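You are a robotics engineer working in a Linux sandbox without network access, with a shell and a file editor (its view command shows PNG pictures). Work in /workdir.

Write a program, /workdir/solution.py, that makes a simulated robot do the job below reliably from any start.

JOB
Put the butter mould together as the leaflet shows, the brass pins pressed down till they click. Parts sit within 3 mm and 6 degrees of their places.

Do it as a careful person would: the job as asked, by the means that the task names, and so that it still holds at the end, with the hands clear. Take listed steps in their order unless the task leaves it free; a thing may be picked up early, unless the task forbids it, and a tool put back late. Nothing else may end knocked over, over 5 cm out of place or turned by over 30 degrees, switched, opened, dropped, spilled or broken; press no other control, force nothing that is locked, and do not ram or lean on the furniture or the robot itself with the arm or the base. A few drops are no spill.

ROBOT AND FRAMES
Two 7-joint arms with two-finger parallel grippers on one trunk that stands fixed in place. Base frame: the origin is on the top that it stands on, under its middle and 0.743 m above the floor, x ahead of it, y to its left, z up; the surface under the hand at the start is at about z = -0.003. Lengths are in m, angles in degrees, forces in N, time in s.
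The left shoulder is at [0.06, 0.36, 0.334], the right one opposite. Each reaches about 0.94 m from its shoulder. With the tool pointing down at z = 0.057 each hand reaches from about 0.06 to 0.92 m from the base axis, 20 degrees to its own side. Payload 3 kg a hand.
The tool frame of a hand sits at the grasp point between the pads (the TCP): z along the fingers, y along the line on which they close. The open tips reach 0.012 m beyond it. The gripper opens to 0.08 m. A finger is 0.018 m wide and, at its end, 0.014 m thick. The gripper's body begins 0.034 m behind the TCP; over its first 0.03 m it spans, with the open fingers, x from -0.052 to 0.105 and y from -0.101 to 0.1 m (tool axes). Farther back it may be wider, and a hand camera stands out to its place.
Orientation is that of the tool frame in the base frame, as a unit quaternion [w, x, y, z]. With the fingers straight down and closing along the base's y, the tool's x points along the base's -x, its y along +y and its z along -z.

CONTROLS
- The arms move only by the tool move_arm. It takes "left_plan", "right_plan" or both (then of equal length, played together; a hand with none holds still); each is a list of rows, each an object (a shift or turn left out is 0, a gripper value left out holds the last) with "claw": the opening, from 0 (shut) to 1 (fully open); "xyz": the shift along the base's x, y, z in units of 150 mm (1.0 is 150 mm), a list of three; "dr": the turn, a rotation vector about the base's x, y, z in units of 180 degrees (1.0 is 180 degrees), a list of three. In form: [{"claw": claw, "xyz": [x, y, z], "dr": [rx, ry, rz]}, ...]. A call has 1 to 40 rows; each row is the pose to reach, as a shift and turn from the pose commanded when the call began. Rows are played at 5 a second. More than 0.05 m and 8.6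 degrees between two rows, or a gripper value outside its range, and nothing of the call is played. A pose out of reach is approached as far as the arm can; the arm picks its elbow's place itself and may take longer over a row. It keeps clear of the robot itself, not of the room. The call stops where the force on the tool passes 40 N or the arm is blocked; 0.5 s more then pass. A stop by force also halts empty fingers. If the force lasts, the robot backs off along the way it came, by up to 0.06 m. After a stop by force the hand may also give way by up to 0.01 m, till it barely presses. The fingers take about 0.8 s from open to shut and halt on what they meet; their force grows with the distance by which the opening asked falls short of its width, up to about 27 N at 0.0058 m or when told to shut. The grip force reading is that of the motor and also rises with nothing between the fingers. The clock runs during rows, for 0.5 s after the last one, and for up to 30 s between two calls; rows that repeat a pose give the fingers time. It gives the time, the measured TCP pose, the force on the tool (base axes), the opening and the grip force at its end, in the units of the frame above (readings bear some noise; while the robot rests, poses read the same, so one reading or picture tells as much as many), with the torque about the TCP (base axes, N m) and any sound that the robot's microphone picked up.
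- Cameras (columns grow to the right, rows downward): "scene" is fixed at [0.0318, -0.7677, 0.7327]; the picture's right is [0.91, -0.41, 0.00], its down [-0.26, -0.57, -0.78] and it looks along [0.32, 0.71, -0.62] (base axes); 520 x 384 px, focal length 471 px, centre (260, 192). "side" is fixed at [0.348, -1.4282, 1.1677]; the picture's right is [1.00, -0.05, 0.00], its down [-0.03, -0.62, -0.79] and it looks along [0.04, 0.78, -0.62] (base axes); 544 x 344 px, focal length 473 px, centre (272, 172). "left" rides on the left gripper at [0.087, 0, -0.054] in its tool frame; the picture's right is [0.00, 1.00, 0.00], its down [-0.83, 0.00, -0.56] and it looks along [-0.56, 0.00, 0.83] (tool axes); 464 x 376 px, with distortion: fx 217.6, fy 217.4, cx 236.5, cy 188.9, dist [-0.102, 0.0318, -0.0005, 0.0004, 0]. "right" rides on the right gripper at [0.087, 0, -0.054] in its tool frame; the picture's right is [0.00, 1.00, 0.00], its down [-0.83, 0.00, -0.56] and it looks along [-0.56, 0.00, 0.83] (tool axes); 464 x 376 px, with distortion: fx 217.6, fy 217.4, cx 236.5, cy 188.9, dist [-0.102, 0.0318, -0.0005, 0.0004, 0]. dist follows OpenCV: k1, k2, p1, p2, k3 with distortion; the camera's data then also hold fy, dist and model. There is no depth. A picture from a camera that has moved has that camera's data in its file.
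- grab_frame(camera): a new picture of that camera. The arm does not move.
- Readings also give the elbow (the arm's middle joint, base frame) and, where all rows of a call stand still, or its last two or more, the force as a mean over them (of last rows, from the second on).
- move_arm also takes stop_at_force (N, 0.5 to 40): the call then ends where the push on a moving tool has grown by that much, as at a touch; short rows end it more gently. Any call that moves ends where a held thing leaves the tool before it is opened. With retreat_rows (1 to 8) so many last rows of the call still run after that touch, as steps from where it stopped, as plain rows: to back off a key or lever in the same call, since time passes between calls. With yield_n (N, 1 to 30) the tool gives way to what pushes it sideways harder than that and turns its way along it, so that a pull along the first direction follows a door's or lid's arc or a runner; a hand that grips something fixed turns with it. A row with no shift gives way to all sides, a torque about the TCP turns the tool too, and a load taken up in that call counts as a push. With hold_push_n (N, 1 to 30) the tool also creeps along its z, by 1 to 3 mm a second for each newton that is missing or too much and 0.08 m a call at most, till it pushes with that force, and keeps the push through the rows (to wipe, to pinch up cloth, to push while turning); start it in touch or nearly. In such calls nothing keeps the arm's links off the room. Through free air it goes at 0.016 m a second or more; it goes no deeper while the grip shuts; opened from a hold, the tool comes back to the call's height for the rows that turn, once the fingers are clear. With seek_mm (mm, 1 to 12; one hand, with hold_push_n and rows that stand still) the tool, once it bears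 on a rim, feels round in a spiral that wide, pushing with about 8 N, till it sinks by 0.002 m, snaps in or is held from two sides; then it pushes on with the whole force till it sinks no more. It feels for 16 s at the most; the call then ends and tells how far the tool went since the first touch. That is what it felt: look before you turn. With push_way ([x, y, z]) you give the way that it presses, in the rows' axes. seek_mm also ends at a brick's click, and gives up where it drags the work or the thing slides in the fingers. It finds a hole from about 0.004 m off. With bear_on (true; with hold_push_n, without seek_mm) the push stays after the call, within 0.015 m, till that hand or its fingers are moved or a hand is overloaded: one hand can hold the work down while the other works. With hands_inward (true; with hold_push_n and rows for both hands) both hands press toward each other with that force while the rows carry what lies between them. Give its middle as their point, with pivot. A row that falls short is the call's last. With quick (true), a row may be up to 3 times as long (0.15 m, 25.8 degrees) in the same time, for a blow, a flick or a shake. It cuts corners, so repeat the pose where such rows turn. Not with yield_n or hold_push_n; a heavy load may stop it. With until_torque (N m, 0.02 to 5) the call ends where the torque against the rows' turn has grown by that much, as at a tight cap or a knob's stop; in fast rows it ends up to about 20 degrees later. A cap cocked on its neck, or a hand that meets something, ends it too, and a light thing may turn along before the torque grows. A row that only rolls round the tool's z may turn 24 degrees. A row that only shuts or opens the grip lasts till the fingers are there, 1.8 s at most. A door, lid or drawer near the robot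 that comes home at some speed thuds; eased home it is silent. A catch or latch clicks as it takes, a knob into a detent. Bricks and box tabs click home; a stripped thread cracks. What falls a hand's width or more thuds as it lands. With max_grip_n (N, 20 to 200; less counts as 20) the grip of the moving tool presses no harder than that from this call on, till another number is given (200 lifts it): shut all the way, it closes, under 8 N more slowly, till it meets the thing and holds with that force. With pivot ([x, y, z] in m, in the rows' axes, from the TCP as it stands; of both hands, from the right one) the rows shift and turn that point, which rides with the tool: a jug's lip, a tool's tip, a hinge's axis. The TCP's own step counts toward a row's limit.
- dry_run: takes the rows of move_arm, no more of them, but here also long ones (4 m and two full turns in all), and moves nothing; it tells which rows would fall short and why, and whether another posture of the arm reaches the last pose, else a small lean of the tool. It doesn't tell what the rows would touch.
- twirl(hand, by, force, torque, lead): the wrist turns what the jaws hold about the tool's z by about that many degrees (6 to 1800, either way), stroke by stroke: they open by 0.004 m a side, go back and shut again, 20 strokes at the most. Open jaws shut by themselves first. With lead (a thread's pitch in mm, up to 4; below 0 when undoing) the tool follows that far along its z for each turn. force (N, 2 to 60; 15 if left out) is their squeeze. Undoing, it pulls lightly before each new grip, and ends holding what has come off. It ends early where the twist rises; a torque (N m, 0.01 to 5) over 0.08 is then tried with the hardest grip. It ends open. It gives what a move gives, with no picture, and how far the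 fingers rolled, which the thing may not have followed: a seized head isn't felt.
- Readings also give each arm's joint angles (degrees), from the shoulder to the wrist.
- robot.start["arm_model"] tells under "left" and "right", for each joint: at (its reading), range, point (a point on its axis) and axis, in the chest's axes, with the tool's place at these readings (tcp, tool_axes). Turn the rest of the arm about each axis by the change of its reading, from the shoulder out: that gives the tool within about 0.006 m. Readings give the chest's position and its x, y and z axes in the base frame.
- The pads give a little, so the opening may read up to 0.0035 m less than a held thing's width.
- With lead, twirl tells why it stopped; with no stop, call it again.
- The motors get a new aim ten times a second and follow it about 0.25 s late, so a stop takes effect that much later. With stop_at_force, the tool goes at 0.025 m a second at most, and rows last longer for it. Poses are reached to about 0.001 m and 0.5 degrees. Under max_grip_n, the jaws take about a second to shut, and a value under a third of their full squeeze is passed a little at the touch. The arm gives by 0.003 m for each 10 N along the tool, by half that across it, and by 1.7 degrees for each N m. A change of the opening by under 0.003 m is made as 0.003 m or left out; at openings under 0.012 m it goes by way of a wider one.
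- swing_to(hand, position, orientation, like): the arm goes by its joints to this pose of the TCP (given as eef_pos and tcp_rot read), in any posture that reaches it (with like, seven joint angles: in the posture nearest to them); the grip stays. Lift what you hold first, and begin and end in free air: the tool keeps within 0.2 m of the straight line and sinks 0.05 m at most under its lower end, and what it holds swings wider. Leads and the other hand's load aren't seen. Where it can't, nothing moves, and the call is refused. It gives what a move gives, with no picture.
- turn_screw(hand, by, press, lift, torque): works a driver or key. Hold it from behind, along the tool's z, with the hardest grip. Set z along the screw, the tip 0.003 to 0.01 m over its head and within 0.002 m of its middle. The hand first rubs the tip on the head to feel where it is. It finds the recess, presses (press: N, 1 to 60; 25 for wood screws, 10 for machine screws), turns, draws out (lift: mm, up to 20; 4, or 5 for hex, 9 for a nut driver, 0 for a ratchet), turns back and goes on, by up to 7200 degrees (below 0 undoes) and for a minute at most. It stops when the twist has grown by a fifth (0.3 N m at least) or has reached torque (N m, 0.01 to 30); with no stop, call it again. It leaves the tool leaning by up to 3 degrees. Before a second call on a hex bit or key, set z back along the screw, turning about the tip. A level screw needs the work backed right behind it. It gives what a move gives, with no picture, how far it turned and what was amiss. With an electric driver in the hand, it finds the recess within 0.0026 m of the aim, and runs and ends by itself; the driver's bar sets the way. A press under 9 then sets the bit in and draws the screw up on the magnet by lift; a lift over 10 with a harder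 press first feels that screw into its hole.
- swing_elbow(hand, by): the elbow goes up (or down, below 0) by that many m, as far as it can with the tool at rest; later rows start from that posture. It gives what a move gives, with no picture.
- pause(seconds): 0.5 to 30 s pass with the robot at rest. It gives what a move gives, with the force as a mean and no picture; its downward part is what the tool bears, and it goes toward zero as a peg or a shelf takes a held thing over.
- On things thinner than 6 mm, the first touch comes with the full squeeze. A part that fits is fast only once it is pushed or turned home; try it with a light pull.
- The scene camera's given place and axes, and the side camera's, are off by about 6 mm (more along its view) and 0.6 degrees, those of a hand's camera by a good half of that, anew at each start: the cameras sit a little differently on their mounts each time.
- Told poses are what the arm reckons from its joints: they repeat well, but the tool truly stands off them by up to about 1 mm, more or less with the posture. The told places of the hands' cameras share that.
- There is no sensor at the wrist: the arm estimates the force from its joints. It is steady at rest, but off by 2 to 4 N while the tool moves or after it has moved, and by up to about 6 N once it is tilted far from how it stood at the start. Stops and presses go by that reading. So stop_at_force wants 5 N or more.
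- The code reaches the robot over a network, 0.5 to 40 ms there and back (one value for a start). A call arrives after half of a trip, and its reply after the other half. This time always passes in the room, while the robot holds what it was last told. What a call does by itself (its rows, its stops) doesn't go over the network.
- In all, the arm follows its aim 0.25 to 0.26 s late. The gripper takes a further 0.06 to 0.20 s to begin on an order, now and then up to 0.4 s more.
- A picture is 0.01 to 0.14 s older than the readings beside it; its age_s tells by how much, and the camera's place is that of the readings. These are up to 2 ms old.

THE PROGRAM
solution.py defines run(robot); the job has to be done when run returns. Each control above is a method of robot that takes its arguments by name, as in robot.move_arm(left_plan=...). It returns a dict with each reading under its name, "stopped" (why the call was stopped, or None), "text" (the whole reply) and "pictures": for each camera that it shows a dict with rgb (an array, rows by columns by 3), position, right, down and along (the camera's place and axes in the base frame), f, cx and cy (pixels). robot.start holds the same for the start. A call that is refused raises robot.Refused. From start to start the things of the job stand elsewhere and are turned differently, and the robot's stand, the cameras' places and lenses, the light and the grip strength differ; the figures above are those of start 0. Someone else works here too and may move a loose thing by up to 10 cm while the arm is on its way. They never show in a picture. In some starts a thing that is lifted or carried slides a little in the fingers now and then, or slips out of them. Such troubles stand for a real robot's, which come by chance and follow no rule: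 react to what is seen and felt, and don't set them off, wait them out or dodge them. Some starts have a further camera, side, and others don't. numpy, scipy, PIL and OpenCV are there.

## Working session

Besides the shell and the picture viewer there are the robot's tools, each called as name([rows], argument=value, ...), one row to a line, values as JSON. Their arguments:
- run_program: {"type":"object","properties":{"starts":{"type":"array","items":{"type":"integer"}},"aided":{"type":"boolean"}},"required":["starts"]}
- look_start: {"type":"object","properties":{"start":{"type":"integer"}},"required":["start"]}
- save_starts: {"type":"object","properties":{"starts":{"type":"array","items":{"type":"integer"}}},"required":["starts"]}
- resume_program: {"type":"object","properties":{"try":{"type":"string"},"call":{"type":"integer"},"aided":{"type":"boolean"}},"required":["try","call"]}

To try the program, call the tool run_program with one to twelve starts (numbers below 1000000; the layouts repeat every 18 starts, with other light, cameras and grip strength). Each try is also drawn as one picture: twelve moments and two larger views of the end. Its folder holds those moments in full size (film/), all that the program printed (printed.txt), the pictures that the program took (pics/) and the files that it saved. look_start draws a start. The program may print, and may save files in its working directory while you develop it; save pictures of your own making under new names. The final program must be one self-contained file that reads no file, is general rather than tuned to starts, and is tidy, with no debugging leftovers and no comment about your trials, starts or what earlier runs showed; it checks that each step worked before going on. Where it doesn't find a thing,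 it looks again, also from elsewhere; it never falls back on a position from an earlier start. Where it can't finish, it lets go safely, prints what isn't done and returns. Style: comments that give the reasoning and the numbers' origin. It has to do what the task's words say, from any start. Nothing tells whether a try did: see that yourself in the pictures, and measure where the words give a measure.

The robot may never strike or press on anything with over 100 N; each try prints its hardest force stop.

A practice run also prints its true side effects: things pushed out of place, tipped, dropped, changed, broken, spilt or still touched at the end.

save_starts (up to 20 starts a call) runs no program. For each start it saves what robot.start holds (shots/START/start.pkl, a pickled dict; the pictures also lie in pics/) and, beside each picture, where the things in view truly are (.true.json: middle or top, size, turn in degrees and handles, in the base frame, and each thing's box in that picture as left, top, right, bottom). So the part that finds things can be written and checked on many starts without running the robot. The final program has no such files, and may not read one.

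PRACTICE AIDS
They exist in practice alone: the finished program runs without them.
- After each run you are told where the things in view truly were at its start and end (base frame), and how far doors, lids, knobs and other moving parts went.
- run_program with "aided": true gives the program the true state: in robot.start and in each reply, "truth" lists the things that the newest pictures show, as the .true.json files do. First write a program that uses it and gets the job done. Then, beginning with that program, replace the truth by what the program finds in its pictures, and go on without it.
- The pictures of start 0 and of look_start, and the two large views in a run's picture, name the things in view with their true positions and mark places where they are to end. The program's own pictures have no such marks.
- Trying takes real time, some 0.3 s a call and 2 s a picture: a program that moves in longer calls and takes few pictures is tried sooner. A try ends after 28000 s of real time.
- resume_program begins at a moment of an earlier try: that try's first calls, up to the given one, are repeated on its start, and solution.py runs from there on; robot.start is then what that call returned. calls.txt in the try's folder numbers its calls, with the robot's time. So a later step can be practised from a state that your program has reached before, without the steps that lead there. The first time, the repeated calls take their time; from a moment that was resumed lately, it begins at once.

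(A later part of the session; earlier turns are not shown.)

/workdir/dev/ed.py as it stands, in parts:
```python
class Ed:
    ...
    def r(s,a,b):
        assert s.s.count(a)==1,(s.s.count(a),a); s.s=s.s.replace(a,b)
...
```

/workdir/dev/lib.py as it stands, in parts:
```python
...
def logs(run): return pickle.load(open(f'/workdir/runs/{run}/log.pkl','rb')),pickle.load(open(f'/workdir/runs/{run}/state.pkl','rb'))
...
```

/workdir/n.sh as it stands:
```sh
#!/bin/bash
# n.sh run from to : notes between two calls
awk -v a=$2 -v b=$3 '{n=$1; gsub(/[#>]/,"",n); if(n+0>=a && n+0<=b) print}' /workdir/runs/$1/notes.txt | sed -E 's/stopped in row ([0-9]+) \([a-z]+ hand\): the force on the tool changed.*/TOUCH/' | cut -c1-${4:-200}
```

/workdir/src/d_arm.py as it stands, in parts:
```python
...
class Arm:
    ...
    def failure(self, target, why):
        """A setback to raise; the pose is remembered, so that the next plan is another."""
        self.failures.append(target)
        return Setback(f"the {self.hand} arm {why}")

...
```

run_program(starts=[94,91,108,109,110,111,112,113,114,115], aided=true)

```text
start 94: the program ran to its end; ended at 689 s after 450 calls; force stops 0; side effects: none; picture: runs/031_start94/film.png
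truly, at the start (base frame, m): butter mould base middle [0.204, -0.276, 0.01], turned -96.0 degrees; carved print block middle [0.133, -0.474, 0.01], turned -70.0 degrees; grooved side middle [0.28, -0.057, 0.039], turned -1.0 degrees; end piece middle [0.188, 0.135, 0.043], turned -121.0 degrees; wooden yoke middle [0.305, -0.639, 0.017], turned 52.0 degrees; grooved side middle [0.279, -0.123, 0.039], turned -1.0 degrees; end piece middle [0.159, 0.087, 0.043], turned -121.0 degrees; wooden yoke middle [0.284, -0.49, 0.017], turned 66.0 degrees; butter presser middle [0.322, -0.336, 0.039], turned 71.0 degrees; brass pin middle [0.265, 0.088, 0.058], turned -121.0 degrees; brass pin middle [0.237, 0.04, 0.058], turned -121.0 degrees; leaflet middle [0.503, -0.334, 0.132], turned -94.0 degrees; long drainer middle [0.279, -0.09, 0.009], turned -91.0 degrees
truly, at the end (base frame, m): butter mould base middle [0.244, -0.274, 0.01], turned -108.0 degrees; carved print block middle [0.245, -0.274, 0.026], turned 72.0 degrees; grooved side middle [0.213, -0.264, 0.045], turned -108.0 degrees; end piece middle [0.226, -0.332, 0.049], turned -108.0 degrees; wooden yoke middle [0.268, -0.201, 0.075], turned 71.0 degrees; grooved side middle [0.276, -0.285, 0.045], turned 72.0 degrees; end piece middle [0.264, -0.217, 0.049], turned 72.0 degrees; wooden yoke middle [0.222, -0.348, 0.075], turned 72.0 degrees; butter presser middle [0.244, -0.275, 0.077], turned 72.0 degrees; brass pin middle [0.221, -0.348, 0.06], turned -49.0 degrees; brass pin middle [0.269, -0.2, 0.06], turned -139.0 degrees
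The butter mould is put together.
cpu 112 calls 451 pics 72

start 91: the program ran to its end; ended at 717 s after 479 calls; force stops 0; side effects: none; picture: runs/031_start91/film.png
truly, at the start (base frame, m): butter mould base middle [0.272, -0.162, 0.004], turned 34.0 degrees; carved print block middle [0.485, -0.529, 0.003], turned -115.0 degrees; grooved side middle [0.242, 0.054, 0.033], turned 32.0 degrees; end piece middle [0.184, 0.24, 0.037], turned -69.0 degrees; wooden yoke middle [0.489, -0.399, 0.011], turned -17.0 degrees; grooved side middle [0.277, -0.002, 0.033], turned 32.0 degrees; end piece middle [0.204, 0.188, 0.037], turned -69.0 degrees; wooden yoke middle [0.444, -0.118, 0.011], turned 27.0 degrees; butter presser middle [0.447, -0.267, 0.033], turned 57.0 degrees; brass pin middle [0.268, 0.272, 0.051], turned -69.0 degrees; brass pin middle [0.288, 0.22, 0.051], turned -69.0 degrees; leaflet middle [0.582, -0.016, 0.125], turned -58.0 degrees
truly, at the end (base frame, m): butter mould base middle [0.272, -0.163, 0.004], turned 34.0 degrees; carved print block middle [0.273, -0.163, 0.02], turned -147.0 degrees; grooved side middle [0.254, -0.136, 0.039], turned -146.0 degrees; end piece middle [0.222, -0.198, 0.043], turned 34.0 degrees; wooden yoke middle [0.337, -0.12, 0.069], turned -146.0 degrees; grooved side middle [0.29, -0.191, 0.039], turned 34.0 degrees; end piece middle [0.323, -0.131, 0.043], turned 34.0 degrees; wooden yoke middle [0.207, -0.208, 0.069], turned -146.0 degrees; butter presser middle [0.273, -0.164, 0.071], turned -146.0 degrees; brass pin middle [0.337, -0.12, 0.053], turned -86.0 degrees; brass pin middle [0.207, -0.208, 0.053], turned 34.0 degrees
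Setback: the end piece does not seem to lie as it did.
The butter mould is put together.
cpu 116 calls 480 pics 73

start 108: the program ran to its end; ended at 596 s after 395 calls; force stops 0; side effects: none; picture: runs/031_start108/film.png
truly, at the start (base frame, m): butter mould base middle [0.228, -0.105, 0.002], turned -169.0 degrees; carved print block middle [0.417, -0.021, 0.001], turned -76.0 degrees; grooved side middle [0.235, 0.138, 0.031], turned 13.0 degrees; end piece middle [0.383, 0.354, 0.035], turned -104.0 degrees; wooden yoke middle [0.429, -0.15, 0.009], turned 63.0 degrees; grooved side middle [0.25, 0.073, 0.031], turned 13.0 degrees; end piece middle [0.369, 0.3, 0.035], turned -104.0 degrees; wooden yoke middle [0.634, -0.38, 0.009], turned -104.0 degrees; butter presser middle [0.363, -0.344, 0.031], turned -67.0 degrees; brass pin middle [0.47, 0.332, 0.049], turned -104.0 degrees; brass pin middle [0.456, 0.278, 0.049], turned -104.0 degrees; leaflet middle [0.649, 0.018, 0.123], turned -82.0 degrees; short drainer middle [0.415, 0.317, 0.006], turned -104.0 degrees; long drainer middle [0.242, 0.105, 0.001], turned -77.0 degrees
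truly, at the end (base frame, m): butter mould base middle [0.228, -0.105, 0.002], turned -168.0 degrees; carved print block middle [0.228, -0.106, 0.018], turned -168.0 degrees; grooved side middle [0.222, -0.073, 0.037], turned -168.0 degrees; end piece middle [0.169, -0.118, 0.041], turned -168.0 degrees; wooden yoke middle [0.304, -0.091, 0.067], turned 12.0 degrees; grooved side middle [0.235, -0.138, 0.037], turned 12.0 degrees; end piece middle [0.288, -0.093, 0.041], turned 12.0 degrees; wooden yoke middle [0.151, -0.122, 0.067], turned -169.0 degrees; butter presser middle [0.228, -0.106, 0.069], turned -169.0 degrees; brass pin middle [0.305, -0.09, 0.051], turned -139.0 degrees; brass pin middle [0.151, -0.121, 0.051], turned 42.0 degrees
The butter mould is put together.
cpu 89 calls 396 pics 64

start 109: the program ran to its end; ended at 696 s after 478 calls; force stops 0; side effects: none; picture: runs/031_start109/film.png
truly, at the start (base frame, m): butter mould base middle [0.272, -0.162, 0.004], turned 34.0 degrees; carved print block middle [0.485, -0.529, 0.004], turned -115.0 degrees; grooved side middle [0.242, 0.054, 0.033], turned 32.0 degrees; end piece middle [0.184, 0.24, 0.037], turned -69.0 degrees; wooden yoke middle [0.489, -0.399, 0.011], turned -17.0 degrees; grooved side middle [0.277, -0.002, 0.033], turned 32.0 degrees; end piece middle [0.204, 0.188, 0.037], turned -69.0 degrees; wooden yoke middle [0.444, -0.118, 0.011], turned 27.0 degrees; butter presser middle [0.447, -0.267, 0.033], turned 57.0 degrees; brass pin middle [0.268, 0.272, 0.052], turned -69.0 degrees; brass pin middle [0.288, 0.22, 0.052], turned -69.0 degrees; leaflet middle [0.582, -0.016, 0.125], turned -58.0 degrees; long drainer middle [0.26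, 0.026, 0.003], turned -58.0 degrees; short drainer middle [0.231, 0.228, 0.008], turned -69.0 degrees
truly, at the end (base frame, m): butter mould base middle [0.272, -0.162, 0.004], turned 34.0 degrees; carved print block middle [0.272, -0.162, 0.02], turned -146.0 degrees; grooved side middle [0.254, -0.135, 0.039], turned -146.0 degrees; end piece middle [0.223, -0.196, 0.043], turned 34.0 degrees; wooden yoke middle [0.338, -0.118, 0.069], turned -146.0 degrees; grooved side middle [0.291, -0.19, 0.039], turned 34.0 degrees; end piece middle [0.323, -0.129, 0.043], turned -146.0 degrees; wooden yoke middle [0.208, -0.207, 0.069], turned -146.0 degrees; butter presser middle [0.273, -0.162, 0.071], turned 34.0 degrees; brass pin middle [0.338, -0.119, 0.054], turned 4.0 degrees; brass pin middle [0.208, -0.206, 0.054], turned 34.0 degrees
The butter mould is put together.
cpu 109 calls 479 pics 70

start 110: the program ran to its end; ended at 634 s after 430 calls; force stops 0; side effects: none; picture: runs/031_start110/film.png
truly, at the start (base frame, m): butter mould base middle [0.38, -0.051, 0.002], turned -139.0 degrees; carved print block middle [0.292, -0.275, 0.002], turned -103.0 degrees; grooved side middle [0.358, 0.171, 0.031], turned 6.0 degrees; end piece middle [0.351, 0.348, 0.035], turned -91.0 degrees; wooden yoke middle [0.45, -0.507, 0.009], turned -48.0 degrees; grooved side middle [0.365, 0.105, 0.031], turned 6.0 degrees; end piece middle [0.35, 0.292, 0.035], turned -91.0 degrees; wooden yoke middle [0.514, -0.253, 0.009], turned 92.0 degrees; butter presser middle [0.401, -0.305, 0.031], turned -87.0 degrees; brass pin middle [0.441, 0.347, 0.05], turned -91.0 degrees; brass pin middle [0.44, 0.291, 0.05], turned -91.0 degrees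; leaflet middle [0.612, 0.041, 0.124], turned -85.0 degrees; short drainer middle [0.391, 0.32, 0.006], turned -91.0 degrees; long drainer middle [0.362, 0.138, 0.001], turned -84.0 degrees
truly, at the end (base frame, m): butter mould base middle [0.38, -0.05, 0.002], turned -139.0 degrees; carved print block middle [0.38, -0.05, 0.018], turned 41.0 degrees; grooved side middle [0.358, -0.025, 0.037], turned -139.0 degrees; end piece middle [0.426, -0.011, 0.041], turned -139.0 degrees; wooden yoke middle [0.321, -0.102, 0.067], turned -139.0 degrees; grooved side middle [0.402, -0.075, 0.037], turned 41.0 degrees; end piece middle [0.335, -0.09, 0.041], turned 41.0 degrees; wooden yoke middle [0.44, 0.001, 0.067], turned -139.0 degrees; butter presser middle [0.38, -0.05, 0.069], turned 43.0 degrees; brass pin middle [0.321, -0.102, 0.053], turned -140.0 degrees; brass pin middle [0.439, 0.001, 0.053], turned 72.0 degrees
Setback: the presser slipped out of the fingers.
The butter mould is put together.
cpu 98 calls 431 pics 71

start 111: the program ran to its end; ended at 621 s after 425 calls; force stops 0; side effects: none; picture: runs/031_start111/film.png
truly, at the start (base frame, m): butter mould base middle [0.275, 0.206, 0.005], turned -63.0 degrees; carved print block middle [0.389, -0.039, 0.005], turned 164.0 degrees; grooved side middle [0.379, 0.454, 0.034], turned -8.0 degrees; end piece middle [0.475, 0.591, 0.038], turned -81.0 degrees; wooden yoke middle [0.312, -0.152, 0.012], turned -107.0 degrees; grooved side middle [0.369, 0.388, 0.034], turned -8.0 degrees; end piece middle [0.483, 0.536, 0.038], turned -81.0 degrees; wooden yoke middle [0.427, 0.071, 0.012], turned -37.0 degrees; butter presser middle [0.473, 0.231, 0.034], turned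 -137.0 degrees; brass pin middle [0.563, 0.605, 0.053], turned -81.0 degrees; brass pin middle [0.572, 0.55, 0.053], turned -81.0 degrees; leaflet middle [0.68, 0.162, 0.127], turned -97.0 degrees; short drainer middle [0.518, 0.57, 0.009], turned -81.0 degrees; long drainer middle [0.374, 0.421, 0.004], turned -98.0 degrees
truly, at the end (base frame, m): butter mould base middle [0.276, 0.206, 0.005], turned -63.0 degrees; carved print block middle [0.275, 0.206, 0.021], turned -63.0 degrees; grooved side middle [0.246, 0.192, 0.04], turned -63.0 degrees; end piece middle [0.303, 0.153, 0.044], turned 117.0 degrees; wooden yoke middle [0.24, 0.277, 0.07], turned -63.0 degrees; grooved side middle [0.305, 0.222, 0.04], turned 117.0 degrees; end piece middle [0.248, 0.261, 0.044], turned 117.0 degrees; wooden yoke middle [0.311, 0.138, 0.07], turned 117.0 degrees; butter presser middle [0.275, 0.207, 0.072], turned -63.0 degrees; brass pin middle [0.24, 0.276, 0.055], turned -152.0 degrees; brass pin middle [0.311, 0.138, 0.056], turned -62.0 degrees
The butter mould is put together.
cpu 83 calls 426 pics 69

start 112: the program ran to its end; ended at 868 s after 556 calls; force stops 1, the hardest at 51 N; side effects: none; picture: runs/031_start112/film.png
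truly, at the start (base frame, m): butter mould base middle [0.359, 0.209, 0.002], turned -96.0 degrees; carved print block middle [0.289, 0.011, 0.002], turned -70.0 degrees; grooved side middle [0.435, 0.429, 0.031], turned -1.0 degrees; end piece middle [0.344, 0.62, 0.035], turned -121.0 degrees; wooden yoke middle [0.46, -0.153, 0.009], turned 52.0 degrees; grooved side middle [0.435, 0.363, 0.031], turned -1.0 degrees; end piece middle [0.315, 0.572, 0.035], turned -121.0 degrees; wooden yoke middle [0.439, -0.004, 0.009], turned 66.0 degrees; butter presser middle [0.478, 0.15, 0.031], turned 71.0 degrees; brass pin middle [0.421, 0.574, 0.05], turned -121.0 degrees; brass pin middle [0.392, 0.526, 0.05], turned -121.0 degrees; short drainer middle [0.363, 0.576, 0.006], turned -121.0 degrees; long drainer middle [0.435, 0.396, 0.001], turned -91.0 degrees; leaflet middle [0.659, 0.152, 0.124], turned -94.0 degrees
truly, at the end (base frame, m): butter mould base middle [0.359, 0.209, 0.002], turned -96.0 degrees; carved print block middle [0.359, 0.209, 0.018], turned -96.0 degrees; grooved side middle [0.326, 0.212, 0.037], turned -96.0 degrees; end piece middle [0.352, 0.148, 0.041], turned -96.0 degrees; wooden yoke middle [0.351, 0.131, 0.067], turned -96.0 degrees; grooved side middle [0.391, 0.206, 0.037], turned 84.0 degrees; end piece middle [0.365, 0.269, 0.041], turned -96.0 degrees; wooden yoke middle [0.367, 0.286, 0.067], turned -96.0 degrees; butter presser middle [0.358, 0.209, 0.069], turned -97.0 degrees; brass pin middle [0.351, 0.131, 0.052], turned -96.0 degrees; brass pin middle [0.367, 0.286, 0.053], turned -154.0 degrees
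Setback: the print block slipped out of the fingers.
Setback: the grooved side slipped out of the fingers.
Setback: the yoke slipped out of the fingers.
Setback: the yoke slipped out of the fingers.
Setback: the yoke slipped out of the fingers.
The butter mould is put together.
cpu 163 calls 557 pics 96

start 113: the program ran to its end; ended at 629 s after 418 calls; force stops 0; side effects: none; picture: runs/031_start113/film.png
truly, at the start (base frame, m): butter mould base middle [0.329, 0.245, 0.004], turned -6.0 degrees; carved print block middle [0.286, 0.015, 0.004], turned -116.0 degrees; grooved side middle [0.46, 0.448, 0.033], turned -8.0 degrees; end piece middle [0.429, 0.614, 0.037], turned -74.0 degrees; wooden yoke middle [0.353, -0.039, 0.011], turned 164.0 degrees; grooved side middle [0.451, 0.383, 0.033], turned -8.0 degrees; end piece middle [0.444, 0.56, 0.037], turned -74.0 degrees; wooden yoke middle [0.387, -0.218, 0.011], turned -97.0 degrees; butter presser middle [0.462, 0.047, 0.033], turned 80.0 degrees; brass pin middle [0.515, 0.639, 0.052], turned -74.0 degrees; brass pin middle [0.531, 0.585, 0.052], turned -74.0 degrees; leaflet middle [0.639, 0.137, 0.126], turned -102.0 degrees; short drainer middle [0.475, 0.598, 0.008], turned -74.0 degrees; long drainer middle [0.455, 0.416, 0.003], turned -98.0 degrees
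truly, at the end (base frame, m): butter mould base middle [0.329, 0.245, 0.004], turned -6.0 degrees; carved print block middle [0.329, 0.245, 0.02], turned -6.0 degrees; grooved side middle [0.332, 0.278, 0.039], turned 174.0 degrees; end piece middle [0.269, 0.252, 0.043], turned -7.0 degrees; wooden yoke middle [0.251, 0.254, 0.069], turned -6.0 degrees; grooved side middle [0.325, 0.212, 0.039], turned -7.0 degrees; end piece middle [0.389, 0.239, 0.043], turned 174.0 degrees; wooden yoke middle [0.406, 0.236, 0.069], turned 174.0 degrees; butter presser middle [0.328, 0.246, 0.071], turned -6.0 degrees; brass pin middle [0.406, 0.236, 0.054], turned -7.0 degrees; brass pin middle [0.251, 0.254, 0.054], turned -126.0 degrees
The butter mould is put together.
cpu 83 calls 419 pics 68

start 114: the program ran to its end; ended at 751 s after 479 calls; force stops 0; side effects: none; picture: runs/031_start114/film.png
truly, at the start (base frame, m): butter mould base middle [0.233, -0.232, 0.003], turned 7.0 degrees; carved print block middle [0.283, -0.395, 0.003], turned -165.0 degrees; grooved side middle [0.353, 0.048, 0.032], turned -3.0 degrees; end piece middle [0.181, 0.18, 0.036], turned -83.0 degrees; wooden yoke middle [0.481, -0.243, 0.01], turned 136.0 degrees; grooved side middle [0.35, -0.018, 0.032], turned -3.0 degrees; end piece middle [0.188, 0.125, 0.036], turned -83.0 degrees; wooden yoke middle [0.404, -0.485, 0.01], turned 95.0 degrees; butter presser middle [0.398, -0.11, 0.032], turned 20.0 degrees; brass pin middle [0.27, 0.191, 0.051], turned -83.0 degrees; brass pin middle [0.277, 0.136, 0.051], turned -83.0 degrees; leaflet middle [0.64, -0.189, 0.124], turned -77.0 degrees; long drainer middle [0.351, 0.015, 0.002], turned -93.0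 degrees
truly, at the end (base frame, m): butter mould base middle [0.234, -0.234, 0.003], turned 7.0 degrees; carved print block middle [0.234, -0.234, 0.019], turned -173.0 degrees; grooved side middle [0.23, -0.201, 0.038], turned -174.0 degrees; end piece middle [0.174, -0.24, 0.042], turned -174.0 degrees; wooden yoke middle [0.311, -0.225, 0.068], turned -174.0 degrees; grooved side middle [0.237, -0.266, 0.038], turned 6.0 degrees; end piece middle [0.294, -0.226, 0.042], turned 6.0 degrees; wooden yoke middle [0.157, -0.243, 0.068], turned -174.0 degrees; butter presser middle [0.234, -0.235, 0.07], turned 6.0 degrees; brass pin middle [0.157, -0.243, 0.054], turned 6.0 degrees; brass pin middle [0.311, -0.225, 0.053], turned -83.0 degrees
The butter mould is put together.
cpu 113 calls 480 pics 72

start 115: the program ran to its end; ended at 707 s after 484 calls; force stops 0; side effects: none; picture: runs/031_start115/film.png
truly, at the start (base frame, m): butter mould base middle [0.273, -0.286, 0.007], turned 45.0 degrees; carved print block middle [0.497, -0.186, 0.007], turned -116.0 degrees; grooved side middle [0.123, -0.072, 0.036], turned 49.0 degrees; end piece middle [0.062, 0.126, 0.04], turned -24.0 degrees; wooden yoke middle [0.706, -0.274, 0.014], turned -116.0 degrees; grooved side middle [0.173, -0.115, 0.036], turned 49.0 degrees; end piece middle [0.113, 0.103, 0.04], turned -24.0 degrees; wooden yoke middle [0.618, -0.533, 0.014], turned -23.0 degrees; butter presser middle [0.407, -0.408, 0.036], turned -45.0 degrees; brass pin middle [0.099, 0.208, 0.055], turned -24.0 degrees; brass pin middle [0.15, 0.185, 0.055], turned -24.0 degrees; leaflet middle [0.574, 0.015, 0.129], turned -53.0 degrees
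truly, at the end (base frame, m): butter mould base middle [0.276, -0.247, 0.007], turned 69.0 degrees; carved print block middle [0.276, -0.248, 0.023], turned -111.0 degrees; grooved side middle [0.246, -0.236, 0.042], turned -111.0 degrees; end piece middle [0.255, -0.304, 0.046], turned 69.0 degrees; wooden yoke middle [0.249, -0.32, 0.072], turned -111.0 degrees; grooved side middle [0.307, -0.259, 0.042], turned 69.0 degrees; end piece middle [0.298, -0.191, 0.046], turned -111.0 degrees; wooden yoke middle [0.305, -0.175, 0.072], turned -111.0 degrees; butter presser middle [0.277, -0.248, 0.074], turned -111.0 degrees; brass pin middle [0.249, -0.32, 0.058], turned 39.0 degrees; brass pin middle [0.305, -0.175, 0.057], turned 70.0 degrees
The butter mould is put together.
cpu 98 calls 485 pics 74
```

```bash
cd /workdir; cp -r src src_v9; cd dev; cat > t7.py <<'E'
from lib import *
L,S=logs(sys.argv[1])
for i,(n,k,o) in enumerate(L):
    if isinstance(o,dict) and o.get('stopped') and 'as much as was asked' not in o['stopped']:print(i,n,o['stopped'][:200])
E
python t7.py 031_start112; cd ..; grep -E "^[0-9]+> (plan|SETBACK|short|DROP|locate|press)" runs/031_start112/notes.txt | cut -c1-165
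```

```text
80 move_arm stopped in row 5 (right hand): the held thing left the tool; the commanded pose is now the measured one
143 move_arm stopped in row 1 (left hand): the held thing left the tool; the commanded pose is now the measured one
313 move_arm stopped in row 6 (right hand): the held thing left the tool; the commanded pose is now the measured one
340 swing_to stopped (right hand): the held thing left the tool; the commanded pose is now the measured one
341 move_arm stopped in row 1 (right hand): the force on the tool passed its limit at 51 N (the readings are from after the stop); the commanded pose is now the measured one
364 swing_to stopped (left hand): the held thing left the tool; the commanded pose is now the measured one
42> plan right <print off[2.1 1.1 0.2 -0 0 -27.2] err[-0.8 0.8 0.3 0.3 0]> 0.00 Carry 0.05 -1.00 -1.00 seat [0 0 0.017] [0 0 1]
70> short 3.06 1 <print off[-0 0 -0 -0 -0.1 0] err[-0.7 -0.4 0.1 0.5 0]>
80> SETBACK the print block slipped out of the fingers
87> locate <print off[0 0 0 0 0 0] err[123.3 74.8 27.1 16.9 0]> 0.14 [0 0 0.1 0.14]
99> locate <print off[0 0 0 0 0 0] err[-0.8 0 0.8 0.3 0]> 0.86 [0.86 0.86 0.86 0.86]
99> plan right <print off[0 0 0 0 0 0] err[-0.8 0 0.8 0.3 0]> 0.02 Carry 0.05 -1.00 -1.00 seat [0 0 0.017] [0 0 1]
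123> short 0.77 1 <print off[0 -0.3 0.3 0.2 0 0.3] err[0.3 0 0 0.4 0]>
128> plan left <grooved off[0.1 -0.1 0 -0 0 0.1] err[-0.8 -0.5 0.6 0.4 0]> 0.13 Carry 0.01 -1.00 -1.00 seat [0 0.033 0.014] [0 0 1]
143> SETBACK the grooved side slipped out of the fingers
150> plan left <grooved off[0 0 0 0 0 0] err[-0.2 -0.1 0 -0.3 0]> 0.14 Carry 0.01 -1.00 -1.00 seat [0 0.033 0.014] [0 0 1]
176> short -0.17 1 <grooved off[-0.4 0.2 -0.1 -0.1 0.1 0] err[-0.2 0.6 0.1 -0.2 0]>
181> plan left <grooved off[0 0.1 0 -0 0 0.1] err[0.2 -0.4 0 0.5 0]> 2.37 Carry 0.01 -0.97 -0.97 seat [0 -0.033 0.014] [0 0 1]
207> short 0.13 1 <grooved off[-0.4 0.1 -0.3 -0.1 -0.1 -0.1] err[-0.2 0.8 0 -0.2 1]>
212> plan left <end off[0 0.1 -0 -0 -0 0.1] err[-1 0.6 0.3 0.2 0]> 0.27 Carry 0.01 -1.00 -1.00 seat [0.06 0 0.022] [0 0 1]
236> short -0.17 1 <end off[-0.1 -0.1 0 -0 0 0] err[0.1 -0.1 0.1 -0.2 0]>
241> plan left <end off[-0.2 -0.2 0 0 -0 0.3] err[-0.4 0.5 0.1 0.3 0]> 1.54 Carry 0.01 -0.97 -0.97 seat [-0.06 0 0.022] [0 0 1]
265> short -0.02 1 <end off[0 0.2 0 -0 -0 0.1] err[-0 0.7 0.1 0 0]>
270> plan right <yoke off[-1.6 2.3 -0 -0 0 -0] err[-0.4 -0.2 0.3 -0.5 0]> 0.00 Carry 0.02 -1.00 -1.00 seat [-0.078 0 0.058] [0 0 1]
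295> short -0.56 1 <yoke off[-0 -0.1 -0.1 0 -0 0] err[-0.3 0.3 -0.5 -0.2 0]>
300> plan right <yoke off[1.3 -3 -0 -0 0 -1.4] err[-0.1 0.2 0.2 0.1 0]> 0.00 Carry 0.02 -1.00 -1.00 seat [0.078 0 0.058] [0 0 1]
314> SETBACK the yoke slipped out of the fingers
325> plan right <yoke off[0 0 0 0 0 0] err[-0.5 1.1 0.2 0.2 0]> 0.00 Carry 0.02 -1.00 -1.00 seat [0.078 0 0.058] [0 0 1]
340> SETBACK the right arm did not get through
347> locate <yoke off[0 0 0 0 0 0] err[-0.4 -0.2 0.4 -0 180]> 0.71 [0.09 0.34 0.45 0.71]
347> plan left <yoke off[0 0 0 0 0 0] err[-0.4 -0.2 0.4 -0 180]> 14.02 Carry 0.02 -0.97 -0.24 TABLE [0.03 -0.234 0.052] [0 -1 0]
364> SETBACK the left arm did not get through
373> locate <yoke off[0 0 0 0 0 0] err[0.3 0.2 0.2 -0.1 180]> 0.88 [0.17 0.36 0.46 0.88]
373> plan right <yoke off[0 0 0 0 0 0] err[0.3 0.2 0.2 -0.1 180]> 13.91 Carry 0.02 -0.89 -0.45 TABLE [-0.09 -0.216 0.052] [0 1 0]
397> short -0.78 1 <yoke off[0.2 0.1 0.1 -0 0.1 0.1] err[-0.6 0.2 -0.5 -0.4 90]>
400> plan left <yoke off[0 0 0 0 0 0] err[-1 -0.6 0.3 -0.5 90]> 3.77 Carry 0.02 -0.45 -0.89 seat [0.078 0 0.058] [0 0 1]
427> short 0.53 1 <yoke off[-0.1 -0 -0.1 -0 -0.1 0.1] err[-0.1 0.2 0.7 -0.2 0]>
432> plan left <brass off[0 0 0 0 0 0] err[-0.4 1.1 0.1 -0.3 0]> 0.24 Carry 0.02 -1.00 -1.00 seat [0.078 0 0.008] [0 0 1]
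459> short 5.59 1 <brass off[0.1 -0.1 -0.2 -0.2 -0.2 0] err[-1.2 0.9 0 -0.1 0]>
475> press left True 1.33 [-0 0 -0.118 0 0 2.094]
478> plan left <brass off[0 0 0 0 0 0] err[-0.9 -0 -0.3 0.1 0]> 0.89 Carry 0.02 -0.97 -0.97 seat [-0.078 0 0.008] [0 0 1]
505> short 3.87 1 <brass off[0.2 0.1 -0.1 -0.2 -0 0] err[0.6 0.2 -1.3 -1.9 1]>
520> press left True 1.39 [-0.003 -0.002 -0.119 0.319 0.086 -2.601]
523> plan right <presser off[-0.7 0.4 0 0 -0 -0.9] err[-0.7 0.6 0.3 -0.4 0]> 0.00 Carry 0.03 -1.00 -1.00 seat [0 0 0.038] [0 0 1]
550> short 1.71 1 <presser off[-0.4 0.1 0.2 -0.1 -0.2 -0] err[-0.2 1 1.4 0.7 0]>
```

```bash
cd /workdir; ./n.sh 031_start112 64 88 170; ./n.sh 031_start112 336 343 170; cd dev; python - <<'E'
from lib import *
L,S=logs('031_start112')
for i in (339,340,341,342):print(i,L[i][1] if i==341 else '',L[i][2]['text'][:700] if i in(340,341) else '',[(t['name'],t['centre'],t['tilt']) for t in L[i][2].get('truth',[]) if 'yoke' in t['name']])
for i in range(68,82):print(i,[(t['centre'],t['tilt']) for t in L[i][2].get('truth',[]) if 'block' in t['name']])
E
```

```text
  #64 swin l 100.40 [497.8 300.6 164.4] [11 9 -9 132 18 62 -156] [1.3 0.2 1.8] 80.10   
  #67 swin l 106.20 [356 712.3 450.3] [-50 -18 0 121 -0 77 0] [1.5 1.1 0.4] 80.10   
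67> held 2 <print off[-0 0 -0 -0 -0.1 0] err[-0.3 0.2 -0.3 0.4 0]> 0.83
67> across 2 <print off[-0 0 -0 -0 -0.1 0] err[-0.3 0.2 -0.3 0.4 0]> <base off[-0.1 0.3 -0.5 0.1 0 0] err[-0.2 0.2 -0.2 -0.5 0]> [0.06 -0.05 0.02 0.04 0.02 0.01] 0.67 [0.
  #69 move r 107.90 [359.2 210.2 44.7] [60 41 2 104 -3 36 -19] [0.3 0.5 -0.3] 49.40   
  #70 move r 110.00 [360 210.6 36.2] [60 42 2 103 -3 35 -19] [-0.1 -0.4 1.6] 49.40 TOUCH
70> short 3.06 1 <print off[-0 0 -0 -0 -0.1 0] err[-0.7 -0.4 0.1 0.5 0]>
  #71 move r 110.70 [359.8 210.2 44.7] [60 41 2 104 -3 36 -19] [0.5 0.1 1.3] 49.40   
73> held 1 <print off[-0.1 -0.1 0.8 0 0.1 -0.1] err[0.2 0.2 0.3 0.4 0]> 0.91
73> track <base off[0.1 0.5 -0.3 0.1 -0 -0] err[-0 0.4 0 -0.5 0]> 0.89 292
  #74 swin l 117.10 [498.3 300.2 170] [13 8 -11 132 18 63 -157] [1.9 0.8 1] 80.10   
  #77 swin l 122.80 [355.7 712.4 449.7] [-51 -18 1 121 0 78 -0] [1.8 0.5 0.2] 80.10   
77> held 2 <print off[-0 0.1 -0.1 -0 0.1 -0] err[0.2 0.1 0.3 0.4 0]> 0.89
77> across 2 <print off[-0 0.1 -0.1 -0 0.1 -0] err[0.2 0.1 0.3 0.4 0]> <base off[0.1 0.5 -0.3 0.1 0 -0] err[-0 0.4 0 -0.5 0]> [0.04 -0.02 -0.03 0.03 0.01 0.01] 0.67 [0.77
  #79 move r 124.50 [359.9 210.3 44.7] [60 41 2 104 -3 36 -19] [0.6 -0.4 1.4] 49.40   
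  #80 move r 125.90 [359.8 211.7 41.8] [60 42 2 103 -3 36 -19] [-0.2 -0.2 1.3] 0.00 stopped in row 5 (right hand): the held thing left the tool; the commanded pose is now
80> SETBACK the print block slipped out of the fingers
  #81 move r 127.80 [359.9 211 161.7] [59 28 4 105 -3 47 -19] [-0.7 0.5 0.4] 0.00   
  #82 swin r 130.10 [334.1 194.5 209.4] [51 25 13 102 -0 62 31] [-0.3 -1.4 0.1] 0.00   
  #85 swin r 134.80 [385.2 196.6 209.2] [46 25 18 104 -22 54 -77] [0.7 -0.3 -0.6] 0.00   
87> stays <print off[-6.2 -1.6 0 0 -0 -0.4] err[-78 -199.6 -15.7 26.9 0]> 0.00
87> locate <print off[0 0 0 0 0 0] err[123.3 74.8 27.1 16.9 0]> 0.14 [0 0 0.1 0.14]
  #88 swin r 140.70 [387.4 219.6 209] [78 26 -18 106 1 43 -136] [0.4 0.8 0.9] 0.00   
  #336 move r 492.90 [460.7 -155.4 25.1] [26 24 0 145 -0 12 -117] [1.2 -1.3 1] 34.10   
  #337 move r 494.10 [460.7 -155.4 25.1] [26 24 0 145 -0 12 -117] [1.6 -0.9 0.9] 17.40   
  #338 move r 495.80 [460.7 -155.5 54.9] [26 18 1 146 -0 16 -116] [1.5 -1.2 0.2] 17.40   
  #339 move r 497.50 [460.1 -155.8 145.2] [25 3 2 147 0 30 -117] [0.7 -0.8 -0.5] 17.40   
  #340 swin r 498.70 [418.9 29.2 179.1] [44 9 2 132 0 38 -116] [-3.1 28.6 7.6] 0.00 stopped (right hand): the held thing left the tool; the commanded pose is now the meas
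340> SETBACK the right arm did not get through
  #341 move r 499.20 [411 40 181.8] [45 10 3 131 -0 39 -115] [0.7 0.1 1.4] 0.00 stopped in row 1 (right hand): the force on the tool passed its limit at 51 N (the reading
  #342 swin r 503.40 [393.8 13.6 209.5] [27 7 21 128 0 55 15] [-0.6 -0.6 0.6] 0.00  stops so far: 1, the hardest at 51 N 
339   [('wooden yoke', [0.46, -0.156, 0.129], 0), ('wooden yoke', [0.367, 0.287, 0.067], 0)]
340  time: 498.7
left_eef_pos: [0.3515, 0.7157, 0.4499]
left_tcp_rot: [-0.001, -0.424, 0.906, -0.001]
left_wrist_force: [-0.6, 3.0, 1.7]
left_wrist_torque: [-0.18, -0.04, -0.13]
left_gripper_width: 0.026
left_grasp_force: 0.2
left_joint angles: [-49.4, -18.3, -0.8, 120.8, -0.2, 77.6, 0.0]
left_elbow: [0.044, 0.3461, 0.6601]
right_eef_pos: [0.4189, 0.0292, 0.1791]
right_tcp_rot: [-0.005, 0.989, -0.151, -0.002]
right_wrist_force: [-3.1, 28.6, 7.6]
right_wrist_torque: [-2.24, -0.35, 0.17]
right_gripper_width: 0.0
right_grasp_force: 22.8
right_joint angles: [44.5, 9.4, 2.5, 131.7, 0.3, 38.5, -115.8]
right_elbow: [0.153, -0.263, 0.632]
chest position: [-0.0006, 0.0012, 0.3341]
chest axes: [[1.0, 0.002 [('wooden yoke', [0.386, -0.092, 0.012], 145), ('wooden yoke', [0.367, 0.287, 0.067], 0)]
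341 {'right_plan': [{'xyz': [0.0, 0.0, 0.08127614204622768], 'dr': [-2.7610581409450386e-19, -3.999498810066742e-24, -4.607199846774477e-18]}]} time: 499.2
left_eef_pos: [0.354, 0.713, 0.4509]
left_tcp_rot: [0.0, -0.423, 0.906, 0.0]
left_wrist_force: [0.2, -0.1, -0.5]
left_wrist_torque: [0.12, -0.18, -0.12]
left_gripper_width: 0.026
left_grasp_force: 0.2
left_joint angles: [-49.4, -18.4, -0.7, 120.8, -0.3, 77.6, 0.1]
left_elbow: [0.0449, 0.3451, 0.6599]
right_eef_pos: [0.411, 0.04, 0.1818]
right_tcp_rot: [-0.005, 0.99, -0.141, 0.001]
right_wrist_force: [0.7, 0.1, 1.4]
right_wrist_torque: [0.06, 0.03, 0.05]
right_gripper_width: 0.0
right_grasp_force: 22.9
right_joint angles: [45.3, 9.6, 3.4, 130.8, -0.5, 39.0, -114.7]
right_elbow: [0.1509, -0.261, 0.632]
right joints allow a turn about the tool's z of: [240.0, -90.0]
chest position:  [('wooden yoke', [0.373, -0.091, 0.009], 180), ('wooden yoke', [0.367, 0.287, 0.067], 0)]
342   [('wooden yoke', [0.373, -0.091, 0.009], 180), ('wooden yoke', [0.367, 0.287, 0.067], 0)]
68 [([0.359, 0.209, 0.025], 0)]
69 [([0.359, 0.209, 0.03], 0)]
70 [([0.36, 0.21, 0.021], 0)]
71 [([0.359, 0.209, 0.03], 0)]
72 [([0.359, 0.209, 0.03], 0)]
73 [([0.359, 0.209, 0.03], 0)]
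74 [([0.359, 0.209, 0.03], 0)]
75 [([0.359, 0.209, 0.03], 0)]
76 [([0.359, 0.209, 0.03], 0)]
77 [([0.359, 0.209, 0.03], 0)]
78 [([0.359, 0.209, 0.03], 0)]
79 [([0.359, 0.209, 0.03], 0)]
80 [([0.36, 0.21, 0.018], 0)]
81 [([0.36, 0.21, 0.018], 0)]
```

```bash
cd /workdir/dev && cat > /tmp/e.py <<'E'
from ed import Ed
with Ed('d_arm.py') as e:
    e.r('''                raise self.failure(T, "did not get through")
''','''                self.readings.update(self.robot.pause(seconds=1))  # cut short, the arm is still braking
                raise self.failure(T, "did not get through")
''')
E
PYTHONPATH=. python /tmp/e.py; cd ..; ./build.sh dev
```

```text
2118 ../solution.py
```

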